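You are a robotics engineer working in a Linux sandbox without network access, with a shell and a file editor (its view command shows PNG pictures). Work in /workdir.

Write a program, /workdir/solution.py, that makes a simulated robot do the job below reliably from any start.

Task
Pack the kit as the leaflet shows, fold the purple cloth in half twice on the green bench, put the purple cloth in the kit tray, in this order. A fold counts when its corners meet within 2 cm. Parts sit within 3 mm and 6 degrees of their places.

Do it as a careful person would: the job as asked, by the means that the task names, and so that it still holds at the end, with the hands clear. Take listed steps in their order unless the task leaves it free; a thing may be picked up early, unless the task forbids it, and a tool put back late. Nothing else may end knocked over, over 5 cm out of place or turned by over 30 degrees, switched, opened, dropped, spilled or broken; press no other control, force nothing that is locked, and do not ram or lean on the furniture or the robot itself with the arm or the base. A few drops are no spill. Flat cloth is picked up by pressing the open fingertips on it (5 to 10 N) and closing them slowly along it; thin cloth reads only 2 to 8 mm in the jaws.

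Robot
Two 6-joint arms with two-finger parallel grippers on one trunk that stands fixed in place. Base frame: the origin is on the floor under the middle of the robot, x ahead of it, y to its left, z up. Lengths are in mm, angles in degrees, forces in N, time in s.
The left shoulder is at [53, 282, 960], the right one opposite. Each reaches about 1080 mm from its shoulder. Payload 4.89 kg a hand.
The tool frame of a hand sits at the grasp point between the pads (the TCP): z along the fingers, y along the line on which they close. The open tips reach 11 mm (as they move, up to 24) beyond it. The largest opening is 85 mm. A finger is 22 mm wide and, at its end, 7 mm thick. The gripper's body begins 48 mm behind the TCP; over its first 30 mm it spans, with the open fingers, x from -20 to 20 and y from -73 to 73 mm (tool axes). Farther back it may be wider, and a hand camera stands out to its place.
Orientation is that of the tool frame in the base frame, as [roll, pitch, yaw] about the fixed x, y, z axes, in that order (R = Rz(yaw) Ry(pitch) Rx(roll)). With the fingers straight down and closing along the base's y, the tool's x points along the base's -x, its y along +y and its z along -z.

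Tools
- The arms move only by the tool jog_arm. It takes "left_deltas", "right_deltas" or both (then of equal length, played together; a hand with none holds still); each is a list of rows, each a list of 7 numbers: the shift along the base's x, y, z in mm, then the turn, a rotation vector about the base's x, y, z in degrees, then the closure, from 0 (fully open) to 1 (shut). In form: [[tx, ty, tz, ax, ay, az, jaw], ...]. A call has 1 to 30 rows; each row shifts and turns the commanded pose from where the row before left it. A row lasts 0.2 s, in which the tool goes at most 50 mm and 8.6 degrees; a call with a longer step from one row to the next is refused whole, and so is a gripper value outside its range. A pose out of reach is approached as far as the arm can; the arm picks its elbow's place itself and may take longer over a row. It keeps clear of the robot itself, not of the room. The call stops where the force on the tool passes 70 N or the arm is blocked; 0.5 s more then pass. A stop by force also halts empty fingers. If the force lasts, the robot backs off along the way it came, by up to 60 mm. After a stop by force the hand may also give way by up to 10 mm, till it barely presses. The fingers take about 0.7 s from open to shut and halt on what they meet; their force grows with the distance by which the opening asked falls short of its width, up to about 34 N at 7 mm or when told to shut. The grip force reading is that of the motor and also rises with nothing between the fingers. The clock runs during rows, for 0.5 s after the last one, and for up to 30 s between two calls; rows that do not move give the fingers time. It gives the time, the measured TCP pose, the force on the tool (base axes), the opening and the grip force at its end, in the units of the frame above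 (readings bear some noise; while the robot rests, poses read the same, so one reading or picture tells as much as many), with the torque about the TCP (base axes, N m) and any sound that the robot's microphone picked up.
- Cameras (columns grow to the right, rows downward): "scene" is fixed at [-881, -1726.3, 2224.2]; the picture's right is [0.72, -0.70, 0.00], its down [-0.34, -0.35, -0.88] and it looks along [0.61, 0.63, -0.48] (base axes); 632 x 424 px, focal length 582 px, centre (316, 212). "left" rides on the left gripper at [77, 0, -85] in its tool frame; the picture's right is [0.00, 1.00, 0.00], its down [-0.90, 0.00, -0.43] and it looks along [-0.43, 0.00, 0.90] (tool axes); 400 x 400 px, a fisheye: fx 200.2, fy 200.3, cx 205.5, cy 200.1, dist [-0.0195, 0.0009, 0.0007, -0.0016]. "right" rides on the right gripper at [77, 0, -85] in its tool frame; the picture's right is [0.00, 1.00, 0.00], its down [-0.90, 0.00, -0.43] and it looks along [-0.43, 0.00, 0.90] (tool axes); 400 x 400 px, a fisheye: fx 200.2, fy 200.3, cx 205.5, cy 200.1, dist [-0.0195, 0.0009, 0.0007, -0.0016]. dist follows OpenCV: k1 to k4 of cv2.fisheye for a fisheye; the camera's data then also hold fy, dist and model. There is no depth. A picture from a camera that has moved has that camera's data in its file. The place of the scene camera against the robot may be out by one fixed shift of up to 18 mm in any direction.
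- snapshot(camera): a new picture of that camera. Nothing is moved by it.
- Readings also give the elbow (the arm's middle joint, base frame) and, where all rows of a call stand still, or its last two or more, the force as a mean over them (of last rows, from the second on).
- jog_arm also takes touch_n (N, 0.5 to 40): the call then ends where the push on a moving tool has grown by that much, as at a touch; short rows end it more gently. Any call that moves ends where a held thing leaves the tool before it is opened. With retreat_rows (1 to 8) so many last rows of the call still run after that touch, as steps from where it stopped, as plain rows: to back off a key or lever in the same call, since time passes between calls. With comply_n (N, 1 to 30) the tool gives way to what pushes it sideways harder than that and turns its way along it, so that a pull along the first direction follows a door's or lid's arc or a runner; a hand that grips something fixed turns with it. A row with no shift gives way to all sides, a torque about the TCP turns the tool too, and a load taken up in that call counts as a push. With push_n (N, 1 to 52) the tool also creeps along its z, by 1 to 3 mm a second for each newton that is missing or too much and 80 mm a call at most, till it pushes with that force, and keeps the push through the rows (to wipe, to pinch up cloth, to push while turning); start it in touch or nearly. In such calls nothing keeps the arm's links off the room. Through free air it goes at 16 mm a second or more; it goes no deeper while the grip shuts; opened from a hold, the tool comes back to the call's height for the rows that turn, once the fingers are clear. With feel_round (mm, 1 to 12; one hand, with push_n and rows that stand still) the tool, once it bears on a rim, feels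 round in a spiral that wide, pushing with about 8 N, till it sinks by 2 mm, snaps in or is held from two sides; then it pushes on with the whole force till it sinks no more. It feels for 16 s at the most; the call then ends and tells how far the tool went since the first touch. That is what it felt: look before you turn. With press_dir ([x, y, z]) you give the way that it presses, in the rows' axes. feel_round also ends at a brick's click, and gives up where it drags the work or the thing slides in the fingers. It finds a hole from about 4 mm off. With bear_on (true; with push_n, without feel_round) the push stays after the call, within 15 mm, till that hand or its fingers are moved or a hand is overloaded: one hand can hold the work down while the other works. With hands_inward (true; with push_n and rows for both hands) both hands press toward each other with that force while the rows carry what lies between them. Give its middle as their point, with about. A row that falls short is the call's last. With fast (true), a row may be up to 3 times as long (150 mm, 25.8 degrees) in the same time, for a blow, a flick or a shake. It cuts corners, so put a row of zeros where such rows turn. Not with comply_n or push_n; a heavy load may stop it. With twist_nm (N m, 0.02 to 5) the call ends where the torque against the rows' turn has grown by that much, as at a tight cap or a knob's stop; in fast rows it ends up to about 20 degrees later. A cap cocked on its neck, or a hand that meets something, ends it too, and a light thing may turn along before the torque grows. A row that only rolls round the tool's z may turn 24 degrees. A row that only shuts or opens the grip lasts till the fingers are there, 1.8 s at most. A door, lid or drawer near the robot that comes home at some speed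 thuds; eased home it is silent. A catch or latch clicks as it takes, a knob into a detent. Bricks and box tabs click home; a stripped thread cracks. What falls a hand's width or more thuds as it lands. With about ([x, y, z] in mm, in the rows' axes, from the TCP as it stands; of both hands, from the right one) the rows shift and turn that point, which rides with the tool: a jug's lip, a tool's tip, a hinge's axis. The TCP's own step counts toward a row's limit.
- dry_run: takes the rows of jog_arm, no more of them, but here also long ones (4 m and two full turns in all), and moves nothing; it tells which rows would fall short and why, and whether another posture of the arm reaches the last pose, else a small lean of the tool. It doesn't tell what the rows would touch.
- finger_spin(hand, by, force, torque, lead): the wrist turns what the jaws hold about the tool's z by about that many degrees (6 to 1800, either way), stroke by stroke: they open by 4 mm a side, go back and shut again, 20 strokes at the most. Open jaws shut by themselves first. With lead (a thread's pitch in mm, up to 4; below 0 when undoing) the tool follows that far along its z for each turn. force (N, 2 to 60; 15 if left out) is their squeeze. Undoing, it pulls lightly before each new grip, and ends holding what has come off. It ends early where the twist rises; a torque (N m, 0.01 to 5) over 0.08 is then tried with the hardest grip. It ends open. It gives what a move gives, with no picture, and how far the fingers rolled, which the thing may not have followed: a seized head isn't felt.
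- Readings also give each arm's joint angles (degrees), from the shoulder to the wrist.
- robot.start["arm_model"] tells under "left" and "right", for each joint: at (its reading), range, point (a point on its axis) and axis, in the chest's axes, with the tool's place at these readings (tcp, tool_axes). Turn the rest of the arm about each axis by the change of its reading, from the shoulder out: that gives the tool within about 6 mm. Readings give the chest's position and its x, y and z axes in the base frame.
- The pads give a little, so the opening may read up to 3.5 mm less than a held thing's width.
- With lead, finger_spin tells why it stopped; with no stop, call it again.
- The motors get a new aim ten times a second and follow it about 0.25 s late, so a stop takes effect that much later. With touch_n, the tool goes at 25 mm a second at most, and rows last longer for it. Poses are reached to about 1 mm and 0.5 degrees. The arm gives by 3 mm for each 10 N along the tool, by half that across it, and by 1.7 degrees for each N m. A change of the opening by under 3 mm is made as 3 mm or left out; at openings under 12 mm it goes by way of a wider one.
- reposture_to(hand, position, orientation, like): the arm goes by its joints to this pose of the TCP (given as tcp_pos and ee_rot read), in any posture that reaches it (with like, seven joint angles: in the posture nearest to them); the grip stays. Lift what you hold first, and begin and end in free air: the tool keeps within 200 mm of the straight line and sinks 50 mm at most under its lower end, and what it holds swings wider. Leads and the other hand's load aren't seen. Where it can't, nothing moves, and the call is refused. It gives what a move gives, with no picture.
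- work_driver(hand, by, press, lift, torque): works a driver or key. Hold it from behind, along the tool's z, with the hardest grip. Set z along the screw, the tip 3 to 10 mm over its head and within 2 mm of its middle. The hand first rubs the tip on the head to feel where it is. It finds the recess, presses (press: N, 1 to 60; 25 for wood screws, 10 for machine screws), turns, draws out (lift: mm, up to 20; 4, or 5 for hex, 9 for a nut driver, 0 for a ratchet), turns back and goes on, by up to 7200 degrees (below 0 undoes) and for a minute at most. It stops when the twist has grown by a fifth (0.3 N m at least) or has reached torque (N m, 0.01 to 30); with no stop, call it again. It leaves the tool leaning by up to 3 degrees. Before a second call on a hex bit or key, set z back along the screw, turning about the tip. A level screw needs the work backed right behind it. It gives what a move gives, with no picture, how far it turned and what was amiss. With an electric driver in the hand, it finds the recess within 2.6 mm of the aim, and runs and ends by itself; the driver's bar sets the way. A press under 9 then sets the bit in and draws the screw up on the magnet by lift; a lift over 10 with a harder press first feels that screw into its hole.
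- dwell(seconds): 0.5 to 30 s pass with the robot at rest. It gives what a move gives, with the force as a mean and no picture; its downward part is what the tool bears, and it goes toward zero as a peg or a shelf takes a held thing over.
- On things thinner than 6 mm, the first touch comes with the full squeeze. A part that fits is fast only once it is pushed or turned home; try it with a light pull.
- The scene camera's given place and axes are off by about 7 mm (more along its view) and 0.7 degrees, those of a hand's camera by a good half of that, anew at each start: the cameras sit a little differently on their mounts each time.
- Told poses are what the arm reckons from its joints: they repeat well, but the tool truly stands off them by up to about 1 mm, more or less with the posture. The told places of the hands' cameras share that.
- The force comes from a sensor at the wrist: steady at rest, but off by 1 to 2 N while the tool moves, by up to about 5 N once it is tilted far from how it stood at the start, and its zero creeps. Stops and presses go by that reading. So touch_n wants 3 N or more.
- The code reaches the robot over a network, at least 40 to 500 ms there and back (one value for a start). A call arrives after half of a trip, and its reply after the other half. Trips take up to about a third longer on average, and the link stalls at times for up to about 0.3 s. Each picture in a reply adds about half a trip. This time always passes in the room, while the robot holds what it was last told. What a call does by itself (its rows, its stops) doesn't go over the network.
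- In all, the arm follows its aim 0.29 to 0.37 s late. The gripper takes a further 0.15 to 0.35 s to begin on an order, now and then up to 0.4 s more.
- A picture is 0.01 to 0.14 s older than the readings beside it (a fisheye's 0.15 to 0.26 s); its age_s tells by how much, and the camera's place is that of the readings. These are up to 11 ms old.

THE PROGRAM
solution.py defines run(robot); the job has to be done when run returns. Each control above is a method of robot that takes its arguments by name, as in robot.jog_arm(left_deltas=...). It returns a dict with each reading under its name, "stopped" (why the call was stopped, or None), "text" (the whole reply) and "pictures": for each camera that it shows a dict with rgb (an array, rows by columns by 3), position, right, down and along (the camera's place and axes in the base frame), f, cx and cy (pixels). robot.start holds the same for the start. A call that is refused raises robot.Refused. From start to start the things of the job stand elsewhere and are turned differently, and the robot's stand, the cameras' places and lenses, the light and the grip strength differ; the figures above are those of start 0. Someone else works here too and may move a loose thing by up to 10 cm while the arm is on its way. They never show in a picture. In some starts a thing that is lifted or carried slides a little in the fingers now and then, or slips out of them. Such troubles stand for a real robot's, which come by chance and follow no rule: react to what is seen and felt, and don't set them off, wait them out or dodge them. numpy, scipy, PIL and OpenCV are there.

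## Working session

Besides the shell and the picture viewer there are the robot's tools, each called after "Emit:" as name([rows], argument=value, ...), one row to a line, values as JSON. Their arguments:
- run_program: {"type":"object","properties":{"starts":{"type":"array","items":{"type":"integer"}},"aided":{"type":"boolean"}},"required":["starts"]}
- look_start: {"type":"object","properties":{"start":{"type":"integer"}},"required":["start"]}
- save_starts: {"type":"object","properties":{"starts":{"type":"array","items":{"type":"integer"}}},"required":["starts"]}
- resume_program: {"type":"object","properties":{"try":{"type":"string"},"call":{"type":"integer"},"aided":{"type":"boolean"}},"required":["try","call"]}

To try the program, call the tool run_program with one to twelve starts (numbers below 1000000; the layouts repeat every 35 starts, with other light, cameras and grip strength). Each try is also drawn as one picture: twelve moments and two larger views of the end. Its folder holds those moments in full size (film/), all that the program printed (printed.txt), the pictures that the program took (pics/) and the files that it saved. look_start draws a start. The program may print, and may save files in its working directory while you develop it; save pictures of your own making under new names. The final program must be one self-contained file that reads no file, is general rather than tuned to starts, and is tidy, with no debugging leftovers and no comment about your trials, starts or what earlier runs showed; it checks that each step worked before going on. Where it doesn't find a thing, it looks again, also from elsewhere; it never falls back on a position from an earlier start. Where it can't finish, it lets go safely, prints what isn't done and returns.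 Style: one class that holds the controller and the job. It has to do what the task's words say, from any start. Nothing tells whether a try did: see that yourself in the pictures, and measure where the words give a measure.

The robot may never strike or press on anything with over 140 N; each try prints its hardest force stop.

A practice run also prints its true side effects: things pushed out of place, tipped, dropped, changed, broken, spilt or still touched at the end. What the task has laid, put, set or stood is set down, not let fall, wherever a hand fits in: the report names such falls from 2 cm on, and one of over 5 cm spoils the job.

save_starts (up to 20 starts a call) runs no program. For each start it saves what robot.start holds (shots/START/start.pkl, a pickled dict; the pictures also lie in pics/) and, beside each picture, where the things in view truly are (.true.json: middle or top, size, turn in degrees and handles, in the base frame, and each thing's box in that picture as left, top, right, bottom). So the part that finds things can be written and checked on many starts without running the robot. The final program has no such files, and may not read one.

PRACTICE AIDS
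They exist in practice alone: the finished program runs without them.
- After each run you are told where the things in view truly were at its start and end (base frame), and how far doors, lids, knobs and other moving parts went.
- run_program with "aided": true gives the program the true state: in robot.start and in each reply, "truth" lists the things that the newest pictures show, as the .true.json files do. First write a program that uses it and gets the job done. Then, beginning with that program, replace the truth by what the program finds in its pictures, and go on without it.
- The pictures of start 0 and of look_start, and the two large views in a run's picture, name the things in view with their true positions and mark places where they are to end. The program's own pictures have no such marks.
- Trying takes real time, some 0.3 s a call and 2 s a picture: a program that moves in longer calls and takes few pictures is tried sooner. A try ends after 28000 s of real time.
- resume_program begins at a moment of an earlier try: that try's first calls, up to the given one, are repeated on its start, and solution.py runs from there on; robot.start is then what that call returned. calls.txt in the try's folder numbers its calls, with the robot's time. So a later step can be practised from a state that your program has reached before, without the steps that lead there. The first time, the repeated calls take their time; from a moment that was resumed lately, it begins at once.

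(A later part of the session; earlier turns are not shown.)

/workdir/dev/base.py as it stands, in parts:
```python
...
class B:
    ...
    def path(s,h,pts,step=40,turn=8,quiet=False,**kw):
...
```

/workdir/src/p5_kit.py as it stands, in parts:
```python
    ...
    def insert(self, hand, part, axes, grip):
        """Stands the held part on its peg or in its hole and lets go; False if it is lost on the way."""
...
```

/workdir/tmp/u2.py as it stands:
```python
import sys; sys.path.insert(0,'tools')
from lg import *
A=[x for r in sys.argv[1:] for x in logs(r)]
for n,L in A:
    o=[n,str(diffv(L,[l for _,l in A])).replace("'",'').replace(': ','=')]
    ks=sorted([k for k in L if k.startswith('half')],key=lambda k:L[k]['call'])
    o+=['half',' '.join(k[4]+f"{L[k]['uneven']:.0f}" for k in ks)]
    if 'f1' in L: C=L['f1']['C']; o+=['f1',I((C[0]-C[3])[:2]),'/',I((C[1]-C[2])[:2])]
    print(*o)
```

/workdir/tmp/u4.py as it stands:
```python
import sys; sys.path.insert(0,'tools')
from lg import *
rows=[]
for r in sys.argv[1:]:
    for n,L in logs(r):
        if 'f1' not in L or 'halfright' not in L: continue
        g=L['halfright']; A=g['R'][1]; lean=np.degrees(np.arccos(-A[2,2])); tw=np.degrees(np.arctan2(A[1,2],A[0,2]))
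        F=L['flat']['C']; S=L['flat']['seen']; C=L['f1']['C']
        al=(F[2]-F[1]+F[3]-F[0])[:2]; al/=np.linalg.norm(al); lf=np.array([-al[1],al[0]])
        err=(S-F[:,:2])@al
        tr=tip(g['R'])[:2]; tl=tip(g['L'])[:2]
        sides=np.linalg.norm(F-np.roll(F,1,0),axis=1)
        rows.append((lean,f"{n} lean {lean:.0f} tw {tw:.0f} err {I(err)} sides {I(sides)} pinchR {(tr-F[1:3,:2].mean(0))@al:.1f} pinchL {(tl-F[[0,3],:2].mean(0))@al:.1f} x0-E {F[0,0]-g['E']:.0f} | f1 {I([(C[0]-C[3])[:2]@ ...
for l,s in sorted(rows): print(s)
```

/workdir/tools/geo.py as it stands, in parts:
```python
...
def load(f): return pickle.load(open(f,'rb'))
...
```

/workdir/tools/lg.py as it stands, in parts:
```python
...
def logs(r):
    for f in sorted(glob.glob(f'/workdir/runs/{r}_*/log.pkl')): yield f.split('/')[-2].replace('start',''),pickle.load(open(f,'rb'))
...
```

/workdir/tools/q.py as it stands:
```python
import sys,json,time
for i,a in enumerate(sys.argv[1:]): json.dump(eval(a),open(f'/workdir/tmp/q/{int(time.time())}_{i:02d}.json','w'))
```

Emit:
run_program(starts=[20,55,90,10,45,80,31,66,101,14,49,84], aided=true)

```text
start 20: the program ran to its end; ended at 124 s after 62 calls; force stops 0; side effects: none; picture: runs/070_start20/film.png
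truly, at the start (base frame, mm): kit tray middle [825.0, 70.0, 769.0], turned -91.0 degrees; short black spool middle [710.0, -315.0, 766.0], turned 35.0 degrees; short red spool middle [814.0, -112.0, 766.0], turned -44.0 degrees; short teal spool middle [678.0, -157.0, 766.0], turned -165.0 degrees; short purple spool middle [779.0, -211.0, 766.0], turned -49.0 degrees; short white spool middle [872.0, -230.0, 766.0], turned -119.0 degrees; yellow bead tube middle [887.0, -120.0, 768.0], turned -57.0 degrees; pink bead tube middle [744.0, -129.0, 768.0], turned -166.0 degrees; blue bead tube middle [943.0, -235.0, 768.0], turned 140.0 degrees; orange bead tube middle [767.0, -354.0, 768.0], turned 151.0 degrees; green bead tube middle [953.0, -111.0, 768.0], turned 50.0 degrees; purple cloth middle [847.0, 385.0, 741.0], its own corners [[736.0, 545.0, 741.0], [689.0, 289.0, 741.0], [947.0, 236.0, 741.0], [995.0, 491.0, 741.0]], 100% lying open; green bench top [925.0, 260.0, 740.0], turned -90.0 degrees; kit tray top [766.0, 71.0, 745.0], turned -91.0 degrees
truly, at the end (base frame, mm): kit tray middle [825.0, 70.0, 769.0], turned -91.0 degrees; short black spool middle [710.0, -315.0, 766.0], turned 35.0 degrees; short red spool middle [814.0, -112.0, 766.0], turned -44.0 degrees; short teal spool middle [678.0, -157.0, 766.0], turned -165.0 degrees; short purple spool middle [779.0, -211.0, 766.0], turned -49.0 degrees; short white spool middle [872.0, -230.0, 766.0], turned -119.0 degrees; yellow bead tube middle [887.0, -120.0, 768.0], turned -57.0 degrees; pink bead tube middle [744.0, -129.0, 768.0], turned -166.0 degrees; blue bead tube middle [943.0, -235.0, 768.0], turned 140.0 degrees; orange bead tube middle [767.0, -354.0, 768.0], turned 151.0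 degrees; green bead tube middle [953.0, -111.0, 768.0], turned 50.0 degrees; purple cloth middle [726.0, 353.0, 742.0], its own corners [[791.0, 212.0, 741.0], [787.0, 219.0, 743.0], [784.0, 483.0, 741.0], [785.0, 477.0, 741.0]], 54% lying open; green bench top [925.0, 260.0, 740.0], turned -90.0 degrees; kit tray top [766.0, 71.0, 745.0], turned -91.0 degrees

start 55: the program ran to its end; ended at 110 s after 62 calls; force stops 0; side effects: none; picture: runs/070_start55/film.png
truly, at the start (base frame, mm): kit tray middle [825.0, 70.0, 769.0], turned -91.0 degrees; short black spool middle [710.0, -315.0, 766.0], turned 35.0 degrees; short red spool middle [814.0, -112.0, 766.0], turned -44.0 degrees; short teal spool middle [678.0, -157.0, 766.0], turned -165.0 degrees; short purple spool middle [779.0, -211.0, 766.0], turned -49.0 degrees; short white spool middle [872.0, -230.0, 766.0], turned -119.0 degrees; yellow bead tube middle [887.0, -120.0, 768.0], turned -57.0 degrees; pink bead tube middle [744.0, -129.0, 768.0], turned -166.0 degrees; blue bead tube middle [943.0, -235.0, 768.0], turned 140.0 degrees; orange bead tube middle [767.0, -354.0, 768.0], turned 151.0 degrees; green bead tube middle [953.0, -111.0, 768.0], turned 50.0 degrees; purple cloth middle [847.0, 385.0, 741.0], its own corners [[736.0, 545.0, 741.0], [689.0, 289.0, 741.0], [947.0, 236.0, 741.0], [995.0, 491.0, 741.0]], 100% lying open; green bench top [925.0, 260.0, 740.0], turned -90.0 degrees; kit tray top [766.0, 71.0, 745.0], turned -91.0 degrees
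truly, at the end (base frame, mm): kit tray middle [825.0, 70.0, 769.0], turned -91.0 degrees; short black spool middle [710.0, -315.0, 766.0], turned 35.0 degrees; short red spool middle [814.0, -112.0, 766.0], turned -44.0 degrees; short teal spool middle [678.0, -157.0, 766.0], turned -165.0 degrees; short purple spool middle [779.0, -211.0, 766.0], turned -49.0 degrees; short white spool middle [872.0, -230.0, 766.0], turned -119.0 degrees; yellow bead tube middle [887.0, -120.0, 768.0], turned -57.0 degrees; pink bead tube middle [744.0, -129.0, 768.0], turned -166.0 degrees; blue bead tube middle [943.0, -235.0, 768.0], turned 140.0 degrees; orange bead tube middle [767.0, -354.0, 768.0], turned 151.0 degrees; green bead tube middle [953.0, -111.0, 768.0], turned 50.0 degrees; purple cloth middle [725.0, 352.0, 742.0], its own corners [[787.0, 209.0, 741.0], [785.0, 217.0, 743.0], [785.0, 480.0, 741.0], [788.0, 474.0, 741.0]], 54% lying open; green bench top [925.0, 260.0, 740.0], turned -90.0 degrees; kit tray top [766.0, 71.0, 745.0], turned -91.0 degrees

start 90: the program ran to its end; ended at 121 s after 65 calls; force stops 0; side effects: none; picture: runs/070_start90/film.png
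truly, at the start (base frame, mm): kit tray middle [825.0, 70.0, 769.0], turned -91.0 degrees; short black spool middle [710.0, -315.0, 766.0], turned 35.0 degrees; short red spool middle [814.0, -112.0, 766.0], turned -44.0 degrees; short teal spool middle [678.0, -157.0, 766.0], turned -165.0 degrees; short purple spool middle [779.0, -211.0, 766.0], turned -49.0 degrees; short white spool middle [872.0, -230.0, 766.0], turned -119.0 degrees; yellow bead tube middle [887.0, -120.0, 768.0], turned -57.0 degrees; pink bead tube middle [744.0, -129.0, 768.0], turned -166.0 degrees; blue bead tube middle [943.0, -235.0, 768.0], turned 140.0 degrees; orange bead tube middle [767.0, -354.0, 768.0], turned 151.0 degrees; green bead tube middle [953.0, -111.0, 768.0], turned 50.0 degrees; purple cloth middle [847.0, 385.0, 741.0], its own corners [[736.0, 545.0, 741.0], [689.0, 289.0, 741.0], [947.0, 236.0, 741.0], [995.0, 491.0, 741.0]], 100% lying open; green bench top [925.0, 260.0, 740.0], turned -90.0 degrees; kit tray top [766.0, 71.0, 745.0], turned -91.0 degrees
truly, at the end (base frame, mm): kit tray middle [825.0, 70.0, 769.0], turned -91.0 degrees; short black spool middle [710.0, -315.0, 766.0], turned 35.0 degrees; short red spool middle [814.0, -112.0, 766.0], turned -44.0 degrees; short teal spool middle [678.0, -157.0, 766.0], turned -165.0 degrees; short purple spool middle [779.0, -211.0, 766.0], turned -49.0 degrees; short white spool middle [872.0, -230.0, 766.0], turned -119.0 degrees; yellow bead tube middle [887.0, -120.0, 768.0], turned -57.0 degrees; pink bead tube middle [744.0, -129.0, 768.0], turned -166.0 degrees; blue bead tube middle [943.0, -235.0, 768.0], turned 140.0 degrees; orange bead tube middle [767.0, -354.0, 768.0], turned 151.0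 degrees; green bead tube middle [953.0, -111.0, 768.0], turned 50.0 degrees; purple cloth middle [728.0, 354.0, 742.0], its own corners [[793.0, 213.0, 741.0], [789.0, 219.0, 743.0], [786.0, 483.0, 741.0], [789.0, 478.0, 741.0]], 54% lying open; green bench top [925.0, 260.0, 740.0], turned -90.0 degrees; kit tray top [766.0, 71.0, 745.0], turned -91.0 degrees

start 10: the program ran to its end; ended at 109 s after 61 calls; force stops 0; side effects: none; picture: runs/070_start10/film.png
truly, at the start (base frame, mm): kit tray middle [791.0, 38.0, 769.0], turned -93.0 degrees; short black spool middle [895.0, -338.0, 766.0], turned 108.0 degrees; short red spool middle [867.0, -175.0, 766.0], turned 143.0 degrees; short teal spool middle [695.0, -344.0, 766.0], turned 77.0 degrees; short purple spool middle [648.0, -268.0, 766.0], turned 132.0 degrees; short white spool middle [841.0, -240.0, 766.0], turned 33.0 degrees; yellow bead tube middle [751.0, -342.0, 768.0], turned 59.0 degrees; pink bead tube middle [799.0, -136.0, 768.0], turned 101.0 degrees; blue bead tube middle [728.0, -138.0, 768.0], turned -158.0 degrees; orange bead tube middle [622.0, -151.0, 768.0], turned 170.0 degrees; green bead tube middle [780.0, -206.0, 768.0], turned 111.0 degrees; purple cloth middle [824.0, 363.0, 741.0], its own corners [[697.0, 511.0, 741.0], [677.0, 252.0, 741.0], [939.0, 225.0, 741.0], [960.0, 484.0, 741.0]], 100% lying open; green bench top [875.0, 260.0, 740.0], turned -90.0 degrees; kit tray top [732.0, 41.0, 745.0], turned -93.0 degrees
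truly, at the end (base frame, mm): kit tray middle [791.0, 38.0, 769.0], turned -93.0 degrees; short black spool middle [895.0, -338.0, 766.0], turned 108.0 degrees; short red spool middle [867.0, -175.0, 766.0], turned 143.0 degrees; short teal spool middle [695.0, -344.0, 766.0], turned 77.0 degrees; short purple spool middle [648.0, -268.0, 766.0], turned 132.0 degrees; short white spool middle [841.0, -240.0, 766.0], turned 33.0 degrees; yellow bead tube middle [751.0, -342.0, 768.0], turned 59.0 degrees; pink bead tube middle [799.0, -136.0, 768.0], turned 101.0 degrees; blue bead tube middle [728.0, -138.0, 768.0], turned -158.0 degrees; orange bead tube middle [622.0, -151.0, 768.0], turned 170.0 degrees; green bead tube middle [780.0, -206.0, 768.0], turned 111.0 degrees; purple cloth middle [678.0, 319.0, 742.0], its own corners [[742.0, 177.0, 741.0], [738.0, 184.0, 743.0], [737.0, 447.0, 741.0], [739.0, 442.0, 741.0]], 53% lying open; green bench top [875.0, 260.0, 740.0], turned -90.0 degrees; kit tray top [732.0, 41.0, 745.0], turned -93.0 degrees

start 45: the program ran to its end; ended at 113 s after 62 calls; force stops 0; side effects: none; picture: runs/070_start45/film.png
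truly, at the start (base frame, mm): kit tray middle [791.0, 38.0, 769.0], turned -93.0 degrees; short black spool middle [895.0, -338.0, 766.0], turned 108.0 degrees; short red spool middle [867.0, -174.0, 766.0], turned 144.0 degrees; short teal spool middle [696.0, -343.0, 766.0], turned 77.0 degrees; short purple spool middle [648.0, -268.0, 766.0], turned 132.0 degrees; short white spool middle [841.0, -240.0, 766.0], turned 33.0 degrees; yellow bead tube middle [751.0, -342.0, 768.0], turned 59.0 degrees; pink bead tube middle [799.0, -136.0, 768.0], turned 101.0 degrees; blue bead tube middle [728.0, -137.0, 768.0], turned -158.0 degrees; orange bead tube middle [622.0, -151.0, 768.0], turned 170.0 degrees; green bead tube middle [781.0, -206.0, 768.0], turned 111.0 degrees; purple cloth middle [824.0, 364.0, 741.0], its own corners [[697.0, 511.0, 741.0], [676.0, 252.0, 741.0], [939.0, 226.0, 741.0], [960.0, 484.0, 741.0]], 100% lying open; green bench top [875.0, 260.0, 740.0], turned -90.0 degrees; kit tray top [732.0, 41.0, 745.0], turned -93.0 degrees
truly, at the end (base frame, mm): kit tray middle [791.0, 38.0, 769.0], turned -93.0 degrees; short black spool middle [895.0, -338.0, 766.0], turned 108.0 degrees; short red spool middle [867.0, -174.0, 766.0], turned 144.0 degrees; short teal spool middle [696.0, -343.0, 766.0], turned 77.0 degrees; short purple spool middle [648.0, -268.0, 766.0], turned 132.0 degrees; short white spool middle [841.0, -240.0, 766.0], turned 33.0 degrees; yellow bead tube middle [751.0, -342.0, 768.0], turned 59.0 degrees; pink bead tube middle [799.0, -136.0, 768.0], turned 101.0 degrees; blue bead tube middle [728.0, -137.0, 768.0], turned -158.0 degrees; orange bead tube middle [622.0, -151.0, 768.0], turned 170.0 degrees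; green bead tube middle [781.0, -206.0, 768.0], turned 111.0 degrees; purple cloth middle [679.0, 320.0, 742.0], its own corners [[744.0, 178.0, 741.0], [741.0, 186.0, 743.0], [737.0, 449.0, 741.0], [740.0, 443.0, 741.0]], 53% lying open; green bench top [875.0, 260.0, 740.0], turned -90.0 degrees; kit tray top [732.0, 41.0, 745.0], turned -93.0 degrees

start 80: the program ran to its end; ended at 134 s after 61 calls; force stops 0; side effects: none; picture: runs/070_start80/film.png
truly, at the start (base frame, mm): kit tray middle [791.0, 38.0, 769.0], turned -93.0 degrees; short black spool middle [895.0, -338.0, 766.0], turned 108.0 degrees; short red spool middle [867.0, -175.0, 766.0], turned 143.0 degrees; short teal spool middle [695.0, -344.0, 766.0], turned 77.0 degrees; short purple spool middle [648.0, -268.0, 766.0], turned 132.0 degrees; short white spool middle [841.0, -240.0, 766.0], turned 33.0 degrees; yellow bead tube middle [751.0, -342.0, 768.0], turned 59.0 degrees; pink bead tube middle [799.0, -136.0, 768.0], turned 101.0 degrees; blue bead tube middle [728.0, -138.0, 768.0], turned -158.0 degrees; orange bead tube middle [622.0, -151.0, 768.0], turned 170.0 degrees; green bead tube middle [780.0, -206.0, 768.0], turned 111.0 degrees; purple cloth middle [824.0, 363.0, 741.0], its own corners [[697.0, 511.0, 741.0], [677.0, 252.0, 741.0], [939.0, 225.0, 741.0], [960.0, 484.0, 741.0]], 100% lying open; green bench top [875.0, 260.0, 740.0], turned -90.0 degrees; kit tray top [732.0, 41.0, 745.0], turned -93.0 degrees
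truly, at the end (base frame, mm): kit tray middle [791.0, 38.0, 769.0], turned -93.0 degrees; short black spool middle [895.0, -338.0, 766.0], turned 108.0 degrees; short red spool middle [867.0, -175.0, 766.0], turned 143.0 degrees; short teal spool middle [695.0, -344.0, 766.0], turned 77.0 degrees; short purple spool middle [648.0, -268.0, 766.0], turned 132.0 degrees; short white spool middle [841.0, -240.0, 766.0], turned 33.0 degrees; yellow bead tube middle [751.0, -342.0, 768.0], turned 59.0 degrees; pink bead tube middle [799.0, -136.0, 768.0], turned 101.0 degrees; blue bead tube middle [728.0, -138.0, 768.0], turned -158.0 degrees; orange bead tube middle [622.0, -151.0, 768.0], turned 170.0 degrees; green bead tube middle [780.0, -206.0, 768.0], turned 111.0 degrees; purple cloth middle [678.0, 305.0, 743.0], its own corners [[736.0, 162.0, 741.0], [729.0, 169.0, 742.0], [740.0, 433.0, 741.0], [738.0, 427.0, 741.0]], 51% lying open; green bench top [875.0, 260.0, 740.0], turned -90.0 degrees; kit tray top [732.0, 41.0, 745.0], turned -93.0 degrees

start 31: the program ran to its end; ended at 109 s after 63 calls; force stops 0; side effects: none; picture: runs/070_start31/film.png
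truly, at the start (base frame, mm): kit tray middle [815.0, 64.0, 769.0], turned 85.0 degrees; short black spool middle [781.0, -122.0, 766.0], turned 81.0 degrees; short red spool middle [871.0, -189.0, 766.0], turned -40.0 degrees; short teal spool middle [752.0, -213.0, 766.0], turned 163.0 degrees; short purple spool middle [761.0, -299.0, 766.0], turned -76.0 degrees; short white spool middle [894.0, -336.0, 766.0], turned 95.0 degrees; yellow bead tube middle [958.0, -102.0, 768.0], turned 110.0 degrees; pink bead tube middle [828.0, -313.0, 768.0], turned 161.0 degrees; blue bead tube middle [953.0, -168.0, 768.0], turned -77.0 degrees; orange bead tube middle [863.0, -132.0, 768.0], turned -77.0 degrees; green bead tube middle [726.0, -102.0, 768.0], turned -80.0 degrees; purple cloth middle [816.0, 399.0, 741.0], its own corners [[676.0, 536.0, 741.0], [677.0, 276.0, 741.0], [941.0, 271.0, 741.0], [941.0, 530.0, 741.0]], 100% lying open; green bench top [925.0, 260.0, 740.0], turned -90.0 degrees; kit tray top [874.0, 59.0, 745.0], turned 85.0 degrees
truly, at the end (base frame, mm): kit tray middle [815.0, 64.0, 769.0], turned 85.0 degrees; short black spool middle [781.0, -122.0, 766.0], turned 81.0 degrees; short red spool middle [871.0, -189.0, 766.0], turned -40.0 degrees; short teal spool middle [752.0, -213.0, 766.0], turned 163.0 degrees; short purple spool middle [761.0, -299.0, 766.0], turned -76.0 degrees; short white spool middle [894.0, -336.0, 766.0], turned 95.0 degrees; yellow bead tube middle [958.0, -102.0, 768.0], turned 110.0 degrees; pink bead tube middle [828.0, -313.0, 768.0], turned 161.0 degrees; blue bead tube middle [953.0, -168.0, 768.0], turned -77.0 degrees; orange bead tube middle [863.0, -132.0, 768.0], turned -77.0 degrees;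 green bead tube middle [726.0, -102.0, 768.0], turned -80.0 degrees; purple cloth middle [728.0, 359.0, 742.0], its own corners [[791.0, 215.0, 741.0], [791.0, 228.0, 743.0], [781.0, 491.0, 741.0], [792.0, 480.0, 741.0]], 54% lying open; green bench top [925.0, 260.0, 740.0], turned -90.0 degrees; kit tray top [874.0, 59.0, 745.0], turned 85.0 degrees

start 66: the program ran to its end; ended at 115 s after 63 calls; force stops 0; side effects: none; picture: runs/070_start66/film.png
truly, at the start (base frame, mm): kit tray middle [815.0, 64.0, 769.0], turned 85.0 degrees; short black spool middle [781.0, -122.0, 766.0], turned 81.0 degrees; short red spool middle [871.0, -189.0, 766.0], turned -40.0 degrees; short teal spool middle [752.0, -213.0, 766.0], turned 163.0 degrees; short purple spool middle [761.0, -299.0, 766.0], turned -76.0 degrees; short white spool middle [894.0, -336.0, 766.0], turned 95.0 degrees; yellow bead tube middle [958.0, -102.0, 768.0], turned 110.0 degrees; pink bead tube middle [828.0, -313.0, 768.0], turned 161.0 degrees; blue bead tube middle [953.0, -168.0, 768.0], turned -77.0 degrees; orange bead tube middle [863.0, -132.0, 768.0], turned -77.0 degrees; green bead tube middle [726.0, -102.0, 768.0], turned -80.0 degrees; purple cloth middle [816.0, 399.0, 741.0], its own corners [[676.0, 536.0, 741.0], [677.0, 276.0, 741.0], [941.0, 271.0, 741.0], [941.0, 530.0, 741.0]], 100% lying open; green bench top [925.0, 260.0, 740.0], turned -90.0 degrees; kit tray top [874.0, 59.0, 745.0], turned 85.0 degrees
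truly, at the end (base frame, mm): kit tray middle [815.0, 64.0, 769.0], turned 85.0 degrees; short black spool middle [781.0, -122.0, 766.0], turned 81.0 degrees; short red spool middle [871.0, -189.0, 766.0], turned -40.0 degrees; short teal spool middle [752.0, -213.0, 766.0], turned 163.0 degrees; short purple spool middle [761.0, -299.0, 766.0], turned -76.0 degrees; short white spool middle [894.0, -336.0, 766.0], turned 95.0 degrees; yellow bead tube middle [958.0, -102.0, 768.0], turned 110.0 degrees; pink bead tube middle [828.0, -313.0, 768.0], turned 161.0 degrees; blue bead tube middle [953.0, -168.0, 768.0], turned -77.0 degrees; orange bead tube middle [863.0, -132.0, 768.0], turned -77.0 degrees; green bead tube middle [726.0, -102.0, 768.0], turned -80.0 degrees; purple cloth middle [726.0, 359.0, 742.0], its own corners [[790.0, 217.0, 741.0], [786.0, 225.0, 743.0], [783.0, 488.0, 741.0], [787.0, 482.0, 741.0]], 54% lying open; green bench top [925.0, 260.0, 740.0], turned -90.0 degrees; kit tray top [874.0, 59.0, 745.0], turned 85.0 degrees

start 101: the program ran to its end; ended at 136 s after 66 calls; force stops 0; side effects: none; picture: runs/070_start101/film.png
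truly, at the start (base frame, mm): kit tray middle [815.0, 64.0, 769.0], turned 85.0 degrees; short black spool middle [781.0, -122.0, 766.0], turned 81.0 degrees; short red spool middle [871.0, -189.0, 766.0], turned -40.0 degrees; short teal spool middle [752.0, -213.0, 766.0], turned 163.0 degrees; short purple spool middle [761.0, -299.0, 766.0], turned -76.0 degrees; short white spool middle [894.0, -336.0, 766.0], turned 95.0 degrees; yellow bead tube middle [958.0, -102.0, 768.0], turned 110.0 degrees; pink bead tube middle [828.0, -313.0, 768.0], turned 161.0 degrees; blue bead tube middle [953.0, -168.0, 768.0], turned -77.0 degrees; orange bead tube middle [863.0, -132.0, 768.0], turned -77.0 degrees; green bead tube middle [726.0, -102.0, 768.0], turned -80.0 degrees; purple cloth middle [816.0, 399.0, 741.0], its own corners [[676.0, 536.0, 741.0], [677.0, 276.0, 741.0], [941.0, 271.0, 741.0], [941.0, 530.0, 741.0]], 100% lying open; green bench top [925.0, 260.0, 740.0], turned -90.0 degrees; kit tray top [874.0, 59.0, 745.0], turned 85.0 degrees
truly, at the end (base frame, mm): kit tray middle [815.0, 64.0, 769.0], turned 85.0 degrees; short black spool middle [781.0, -122.0, 766.0], turned 81.0 degrees; short red spool middle [871.0, -189.0, 766.0], turned -40.0 degrees; short teal spool middle [752.0, -213.0, 766.0], turned 163.0 degrees; short purple spool middle [761.0, -299.0, 766.0], turned -76.0 degrees; short white spool middle [894.0, -336.0, 766.0], turned 95.0 degrees; yellow bead tube middle [958.0, -102.0, 768.0], turned 110.0 degrees; pink bead tube middle [828.0, -313.0, 768.0], turned 161.0 degrees; blue bead tube middle [953.0, -168.0, 768.0], turned -77.0 degrees; orange bead tube middle [863.0, -132.0, 768.0], turned -77.0 degrees;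 green bead tube middle [726.0, -102.0, 768.0], turned -80.0 degrees; purple cloth middle [728.0, 359.0, 742.0], its own corners [[790.0, 216.0, 741.0], [789.0, 224.0, 743.0], [787.0, 488.0, 741.0], [790.0, 482.0, 741.0]], 53% lying open; green bench top [925.0, 260.0, 740.0], turned -90.0 degrees; kit tray top [874.0, 59.0, 745.0], turned 85.0 degrees

start 14: the program ran to its end; ended at 111 s after 69 calls; force stops 0; side effects: none; picture: runs/070_start14/film.png
truly, at the start (base frame, mm): kit tray middle [772.0, 44.0, 769.0], turned -100.0 degrees; short black spool middle [847.0, -203.0, 766.0], turned 176.0 degrees; short red spool middle [694.0, -265.0, 766.0], turned 50.0 degrees; short teal spool middle [904.0, -302.0, 766.0], turned -45.0 degrees; short purple spool middle [842.0, -143.0, 766.0], turned -133.0 degrees; short white spool middle [654.0, -327.0, 766.0], turned 8.0 degrees; yellow bead tube middle [749.0, -264.0, 768.0], turned 109.0 degrees; pink bead tube middle [798.0, -281.0, 768.0], turned -26.0 degrees; blue bead tube middle [760.0, -161.0, 768.0], turned -152.0 degrees; orange bead tube middle [675.0, -194.0, 768.0], turned 180.0 degrees; green bead tube middle [748.0, -218.0, 768.0], turned -75.0 degrees; purple cloth middle [783.0, 332.0, 741.0], its own corners [[637.0, 463.0, 741.0], [650.0, 203.0, 741.0], [914.0, 210.0, 741.0], [902.0, 470.0, 741.0]], 100% lying open; green bench top [875.0, 260.0, 740.0], turned -90.0 degrees; kit tray top [714.0, 54.0, 745.0], turned -100.0 degrees
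truly, at the end (base frame, mm): kit tray middle [772.0, 44.0, 769.0], turned -100.0 degrees; short black spool middle [847.0, -203.0, 766.0], turned 176.0 degrees; short red spool middle [694.0, -265.0, 766.0], turned 50.0 degrees; short teal spool middle [904.0, -302.0, 766.0], turned -45.0 degrees; short purple spool middle [842.0, -143.0, 766.0], turned -133.0 degrees; short white spool middle [654.0, -327.0, 766.0], turned 8.0 degrees; yellow bead tube middle [749.0, -264.0, 768.0], turned 109.0 degrees; pink bead tube middle [798.0, -281.0, 768.0], turned -26.0 degrees; blue bead tube middle [760.0, -161.0, 768.0], turned -152.0 degrees; orange bead tube middle [675.0, -194.0, 768.0], turned 180.0 degrees; green bead tube middle [748.0, -218.0, 768.0], turned -75.0 degrees; purple cloth middle [675.0, 333.0, 742.0], its own corners [[743.0, 194.0, 741.0], [729.0, 195.0, 743.0], [736.0, 459.0, 742.0], [736.0, 459.0, 741.0]], 53% lying open; green bench top [875.0, 260.0, 740.0], turned -90.0 degrees; kit tray top [714.0, 54.0, 745.0], turned -100.0 degrees

start 49: the program ran to its end; ended at 143 s after 70 calls; force stops 0; side effects: none; picture: runs/070_start49/film.png
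truly, at the start (base frame, mm): kit tray middle [772.0, 44.0, 769.0], turned -100.0 degrees; short black spool middle [847.0, -203.0, 766.0], turned 176.0 degrees; short red spool middle [694.0, -265.0, 766.0], turned 50.0 degrees; short teal spool middle [904.0, -302.0, 766.0], turned -45.0 degrees; short purple spool middle [842.0, -143.0, 766.0], turned -133.0 degrees; short white spool middle [654.0, -327.0, 766.0], turned 8.0 degrees; yellow bead tube middle [749.0, -264.0, 768.0], turned 109.0 degrees; pink bead tube middle [798.0, -281.0, 768.0], turned -26.0 degrees; blue bead tube middle [760.0, -161.0, 768.0], turned -152.0 degrees; orange bead tube middle [675.0, -194.0, 768.0], turned 180.0 degrees; green bead tube middle [748.0, -218.0, 768.0], turned -75.0 degrees; purple cloth middle [783.0, 332.0, 741.0], its own corners [[637.0, 463.0, 741.0], [650.0, 203.0, 741.0], [914.0, 210.0, 741.0], [902.0, 470.0, 741.0]], 100% lying open; green bench top [875.0, 260.0, 740.0], turned -90.0 degrees; kit tray top [714.0, 54.0, 745.0], turned -100.0 degrees
truly, at the end (base frame, mm): kit tray middle [772.0, 44.0, 769.0], turned -100.0 degrees; short black spool middle [847.0, -203.0, 766.0], turned 176.0 degrees; short red spool middle [694.0, -265.0, 766.0], turned 50.0 degrees; short teal spool middle [904.0, -302.0, 766.0], turned -45.0 degrees; short purple spool middle [842.0, -143.0, 766.0], turned -133.0 degrees; short white spool middle [654.0, -327.0, 766.0], turned 8.0 degrees; yellow bead tube middle [749.0, -264.0, 768.0], turned 109.0 degrees; pink bead tube middle [798.0, -281.0, 768.0], turned -26.0 degrees; blue bead tube middle [760.0, -161.0, 768.0], turned -152.0 degrees; orange bead tube middle [675.0, -194.0, 768.0], turned 180.0 degrees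; green bead tube middle [748.0, -218.0, 768.0], turned -75.0 degrees; purple cloth middle [709.0, 392.0, 749.0], its own corners [[615.0, 334.0, 741.0], [843.0, 323.0, 741.0], [720.0, 504.0, 741.0], [736.0, 479.0, 741.0]], 51% lying open; green bench top [875.0, 260.0, 740.0], turned -90.0 degrees; kit tray top [714.0, 54.0, 745.0], turned -100.0 degrees
 #53 STOP row 2 (right hand): the held thing left the tool;

start 84: the program ran to its end; ended at 131 s after 66 calls; force stops 0; side effects: none; picture: runs/070_start84/film.png
truly, at the start (base frame, mm): kit tray middle [772.0, 44.0, 769.0], turned -100.0 degrees; short black spool middle [847.0, -203.0, 766.0], turned 176.0 degrees; short red spool middle [694.0, -265.0, 766.0], turned 50.0 degrees; short teal spool middle [904.0, -302.0, 766.0], turned -45.0 degrees; short purple spool middle [842.0, -143.0, 766.0], turned -133.0 degrees; short white spool middle [654.0, -327.0, 766.0], turned 8.0 degrees; yellow bead tube middle [749.0, -264.0, 768.0], turned 109.0 degrees; pink bead tube middle [798.0, -281.0, 768.0], turned -26.0 degrees; blue bead tube middle [760.0, -161.0, 768.0], turned -152.0 degrees; orange bead tube middle [675.0, -194.0, 768.0], turned 180.0 degrees; green bead tube middle [748.0, -218.0, 768.0], turned -75.0 degrees; purple cloth middle [783.0, 332.0, 741.0], its own corners [[637.0, 463.0, 741.0], [650.0, 203.0, 741.0], [914.0, 210.0, 741.0], [902.0, 470.0, 741.0]], 100% lying open; green bench top [875.0, 260.0, 740.0], turned -90.0 degrees; kit tray top [714.0, 54.0, 745.0], turned -100.0 degrees
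truly, at the end (base frame, mm): kit tray middle [772.0, 44.0, 769.0], turned -100.0 degrees; short black spool middle [847.0, -203.0, 766.0], turned 176.0 degrees; short red spool middle [694.0, -265.0, 766.0], turned 50.0 degrees; short teal spool middle [904.0, -302.0, 766.0], turned -45.0 degrees; short purple spool middle [842.0, -143.0, 766.0], turned -133.0 degrees; short white spool middle [654.0, -327.0, 766.0], turned 8.0 degrees; yellow bead tube middle [749.0, -264.0, 768.0], turned 109.0 degrees; pink bead tube middle [798.0, -281.0, 768.0], turned -26.0 degrees; blue bead tube middle [760.0, -161.0, 768.0], turned -152.0 degrees; orange bead tube middle [675.0, -194.0, 768.0], turned 180.0 degrees; green bead tube middle [748.0, -218.0, 768.0], turned -75.0 degrees; purple cloth middle [676.0, 333.0, 742.0], its own corners [[740.0, 190.0, 741.0], [737.0, 200.0, 743.0], [735.0, 463.0, 741.0], [739.0, 453.0, 741.0]], 54% lying open; green bench top [875.0, 260.0, 740.0], turned -90.0 degrees; kit tray top [714.0, 54.0, 745.0], turned -100.0 degrees
```

```bash
cd /workdir; python tmp/u2.py 070; python tmp/u4.py 070
```

```text
070_10 {ll=20, ins=0, g=32} half l-2 r-2 f1 2 -5 / 4 -7
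070_101 {ll=8, ins=6, g=32} half l-1 r1 f1 3 -6 / 1 -8
070_14 {ll=8, ins=0, g=40} half l-2 r-4 f1 0 0 / 14 -1
070_20 {ll=8, ins=0, g=40} half l-4 r-3 f1 1 -6 / 4 -7
070_31 {ll=8, ins=6, g=32} half l-4 r-4 f1 11 -11 / 0 -13
070_45 {ll=8, ins=6, g=32} half l-1 r1 f1 3 -6 / 3 -8
070_49 {ll=8, ins=0, g=40} half l-4 r-5 f1 16 -25 / -228 11
070_55 {ll=20, ins=0, g=32} half l-1 r3 f1 3 -6 / 2 -8
070_66 {ll=20, ins=0, g=32} half l-2 r-3 f1 4 -6 / 4 -8
070_80 {ll=8, ins=0, g=40} half l-1 r6 f1 -2 -6 / 7 -7
070_84 {ll=8, ins=6, g=32} half l-2 r-4 f1 4 -10 / 3 -10
070_90 {ll=20, ins=0, g=32} half l-1 r-3 f1 3 -5 / 4 -6
070_80 lean 22 tw 90 err -1 0 -1 -2 sides 259 265 261 263 pinchR 2.1 pinchL -1.5 x0-E 8 | f1 -2 -6 / 7 -7 f2 0
070_45 lean 22 tw 91 err 1 4 2 -0 sides 258 264 260 263 pinchR 4.2 pinchL 0.5 x0-E 8 | f1 3 -6 / 3 -8 f2 0
070_49 lean 22 tw 90 err 2 2 2 2 sides 260 264 259 264 pinchR 3.2 pinchL 1.2 x0-E 6 | f1 16 -25 / -228 15 f2 0
070_84 lean 22 tw 90 err 0 -1 0 0 sides 259 265 260 264 pinchR 1.0 pinchL -0.1 x0-E 7 | f1 4 -10 / 3 -10 f2 0
070_14 lean 22 tw 90 err 0 2 0 0 sides 259 264 259 263 pinchR 2.0 pinchL -0.4 x0-E 7 | f1 0 0 / 14 -1 f2 0
070_10 lean 22 tw 90 err 1 1 0 0 sides 259 264 261 263 pinchR 2.2 pinchL -0.6 x0-E 7 | f1 2 -5 / 4 -7 f2 0
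070_20 lean 28 tw 90 err 0 0 1 1 sides 258 265 260 262 pinchR 2.6 pinchL -0.2 x0-E 8 | f1 1 -6 / 4 -7 f2 0
070_55 lean 28 tw 89 err 2 -4 2 0 sides 258 264 260 263 pinchR 0.8 pinchL 0.2 x0-E 8 | f1 3 -6 / 2 -8 f2 0
070_66 lean 30 tw 90 err 0 1 1 1 sides 258 265 260 264 pinchR 3.4 pinchL 0.1 x0-E 6 | f1 4 -6 / 4 -8 f2 0
070_31 lean 30 tw 90 err 1 2 1 1 sides 258 265 257 264 pinchR 3.2 pinchL 0.6 x0-E 7 | f1 11 -11 / 0 -13 f2 0
070_90 lean 30 tw 90 err 1 1 0 1 sides 258 265 261 263 pinchR 2.8 pinchL 0.1 x0-E 6 | f1 3 -5 / 4 -6 f2 0
070_101 lean 32 tw 90 err 2 2 2 1 sides 258 265 258 262 pinchR 4.0 pinchL 1.0 x0-E 6 | f1 3 -6 / 1 -8 f2 0
```

```bash
cd /workdir; sed -n 44,60p runs/070_start49/calls.txt; python - <<'E'
import pickle,numpy as np
np.set_printoptions(precision=1,suppress=True)
L=pickle.load(open('/workdir/runs/070_start49/log.pkl','rb'))
for k,g in L.items():
    if k!='v': print(k,g['call'],g['gap'],g['R'][0],g['C'].tolist(),g.get('seen'))
import glob
for f in sorted(glob.glob('/workdir/runs/06[179]*/log.pkl')+glob.glob('/workdir/runs/070*/log.pkl')):
    L=pickle.load(open(f,'rb'))
    if 'top1' in L: print(f.split('/')[-2][:3],*[np.round(L[k]['gap'],1) for k in ('halfright','top1','down1','took','up','laid') if k in L],sep='',end=' ')
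E
ls runs/070_start49/pics | tail -5
```

```text
44 84.0 s jog_arm
45 86.0 s jog_arm
46 87.4 s dwell
47 87.8 s snapshot
48 91.6 s jog_arm
49 93.5 s jog_arm
50 97.2 s jog_arm
51 104.8 s jog_arm
52 106.9 s jog_arm
53 108.4 s jog_arm
54 109.7 s jog_arm
55 111.1 s dwell
56 111.5 s snapshot
57 113.2 s dwell
58 113.6 s snapshot
59 116.7 s jog_arm
60 122.0 s jog_arm
flat 47 [85.3, 85.3] [ 599.2 -149.6  959.9] [[599.0, 455.0, 741.0], [598.0, 191.0, 741.0], [857.0, 195.0, 741.0], [859.0, 459.0, 741.0]] [[600.5 456.8]
 [599.5 193. ]
 [859.2 195.3]
 [860.9 458.1]]
halfleft 56 [2.1, 0.0] [730.3 208.8 786. ] [[617.0, 461.0, 741.0], [604.0, 196.0, 741.0], [841.0, 204.0, 741.0], [834.0, 468.0, 741.0]] None
halfright 58 [2.1, 0.0] [730.3 208.8 786. ] [[617.0, 461.0, 741.0], [604.0, 196.0, 741.0], [841.0, 204.0, 741.0], [834.0, 468.0, 741.0]] None
top1 59 [2.1, 0.0] [762.5 210.1 910.4] [[769.0, 468.0, 768.0], [619.0, 337.0, 741.0], [846.0, 278.0, 741.0], [763.0, 476.0, 777.0]] None
down1 60 [2.1, 0.0] [607.8 209.2 768.1] [[735.0, 477.0, 741.0], [615.0, 334.0, 741.0], [843.0, 323.0, 741.0], [719.0, 502.0, 741.0]] None
f1 70 [84.8, 85.3] [ 640.3 -329.8 1000.8] [[736.0, 479.0, 741.0], [615.0, 334.0, 741.0], [843.0, 323.0, 741.0], [720.0, 504.0, 741.0]] [[606.8 462.8]
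 [737.1 262.2]
 [845.2 321.7]
 [722.  504.3]]
061[1.7 1.7][1.7 1.7][1.7 1.7][2.  1.7][2.  1.7][2.  1.7] 061[2.1 2.1][2.1 2.1][2.1 2.1][2.1 6.8][2.1 2.5][2.1 2.5] 061[1.6 1.6][1.6 1.6][1.6 2. ][2. 2.][2. 2.][2. 2.] 061[1.7 1.7][1.7 1.7][1.7 1.7][2. 2.][2. 2.][2. 2.] 061[1.6 1.6][1.6 1.6][1.6 1.6][2. 2.][2. 2.][2. 2.] 061[1.7 1.7][1.7 1.7][1.7 1.7][2.  2.5][2. 2.][2. 2.] 061[1.5 1.5][1.5 1.5][1.5 1.5] 061[1.7 2.1][1.7 2.1][1.7 2.1][2.1 2.3][2.1 2.1][2.3 2.3] 067[1.5 2. ][1.5 2. ][1.5 2. ][2. 2.][2. 2.][2. 2.] 067[2.1 1.5][2.1 1.5][2.1 1.5][2.1 2.1][2.1 2.1][2.1 2.1] 067[1.5 1.5][1.5 1.5][1.5 1.5][1.9 1.9][1.9 1.9][1.9 1.9] 067[1.5 1.5][1.5 1.5][1.5 1.5][1.9 6.3][1.9 1.9][1.9 2.2] 067[1.7 1.7][1.7 1.7][1.7 1.7][2. 2.][2. 2.][2. 2.] 067[2. 2.][2. 2.][2. 2.][2.  7.2][2.  2.4][2.  2.4] 067[1.6 1.6][1.6 1.6][1.6 1.6][2. 2.][2. 2.][2. 2.] 067[2. 2.][2. 2.][2. 2.][2.4 2. ][2. 2.][2. 2.] 067[2.1 2.1][2.1 1.7][2.1 1.7][2.1 8.4][2.1 2.1][2.1 2.3] 067[1.6 1.6][1.6 1.6][1.6 1.6][2.1 2.1][2.1 2.1][2.1 2.1] 067[1.7 2. ][1.7 2. ][1.7 2. ][2. 2.][2. 2.][2. 2.] 067[1.9 1.9][1.9 1.9][1.9 1.9][2.2 1.9][1.9 1.9][1.9 1.9] 069[1.5 1.5][1.5 1.5][2.  1.5][2. 2.][2. 2.][2.4 2. ] 069[1.5 2.1][1.5 2.1][1.5 2.1][2.1 2.1][2.1 2.1][2.1 2.4] 069[1.7 1.7][1.7 1.7][1.7 1.7][2. 2.][2. 2.][2. 2.] 069[2. 2.][2. 2.][2. 2.][2. 2.][2. 2.][2. 2.] 069[1.6 1.6][1.6 1.6][1.6 1.6][2.4 1.6][2.4 1.6][2.4 1.6] 069[2. 2.][2. 2.][2. 2.][2. 2.][2. 2.][2. 2.] 069[1.7 1.7][2.1 1.7][2.1 1.7][2.1 2.1][2.1 2.1][2.1 2.1] 069[1.6 1.6][1.6 1.6][1.6 1.6][2.1 2.1][2.1 2.1][2.1 2.1] 069[1.7 2. ][1.7 2. ][1.7 2. ][2.  1.7][2. 2.][2.  1.7] 069[1.9 1.9][1.9 1.9][1.9 1.9][2.2 2.2][2.2 1.9][2.2 2.2] 070[1.7 1.7][1.7 1.7][1.7 1.7] 070[1.5 1.5][1.5 1.5][1.5 1.5] 070[1.9 9. ][1.9 9. ][1.9 9.3] 070[1.9 1.7][1.9 1.7][1.9 1.7] 070[1.9 1.5][1.5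 1.5][1.5 1.5] 070[1.9 1.9][1.9 1.9][1.9 1.9] 070[2.1 0. ][2.1 0. ][2.1 0. ] 070[1.5 1.5][1.5 1.5][1.5 1.5] 070[1.7 1.9][1.7 1.9][1.7 1.9] 070[1.6 1.6][1.6 1.6][1.6 1.6] 070[4.1 1.7][4.1 1.7][1.7 1.7] 070[1.7 1.7][1.7 1.7][1.7 1.7] 075_right.png
087_left.json
087_left.png
090_left.json
090_left.png
```

```bash
cd /workdir; rm -f tmp/q/*; python tools/q.py $(for i in 1 2 3 4; do for p in "ins=-4" "g=26" "ins=-4,g=26"; do echo "dict(stop='f1',$p)"; done; done); cat > tmp/u6.py <<'E'
import sys; sys.path.insert(0,'tools')
from lg import *
for k,nom in (('f1',[131,262,131,262]),('f2',[131]*4)):
    R=[]
    for r in ('061','067','069'):
        for n,L in logs(r):
            if k in L and 'seen' in L[k]: S=L[k]['seen']; R.append(np.linalg.norm(S-np.roll(S,1,0),axis=1))
    R=np.array(R); print(k,R.mean(0).round(),R.min(0).round(),R.max(0).round())
E
python tmp/u6.py
```

```text
f1 [129. 267. 132. 269.] [126. 264. 131. 266.] [131. 269. 133. 271.]
f2 [125. 145. 147. 131.] [119. 139. 130. 128.] [129. 148. 155. 133.]
```

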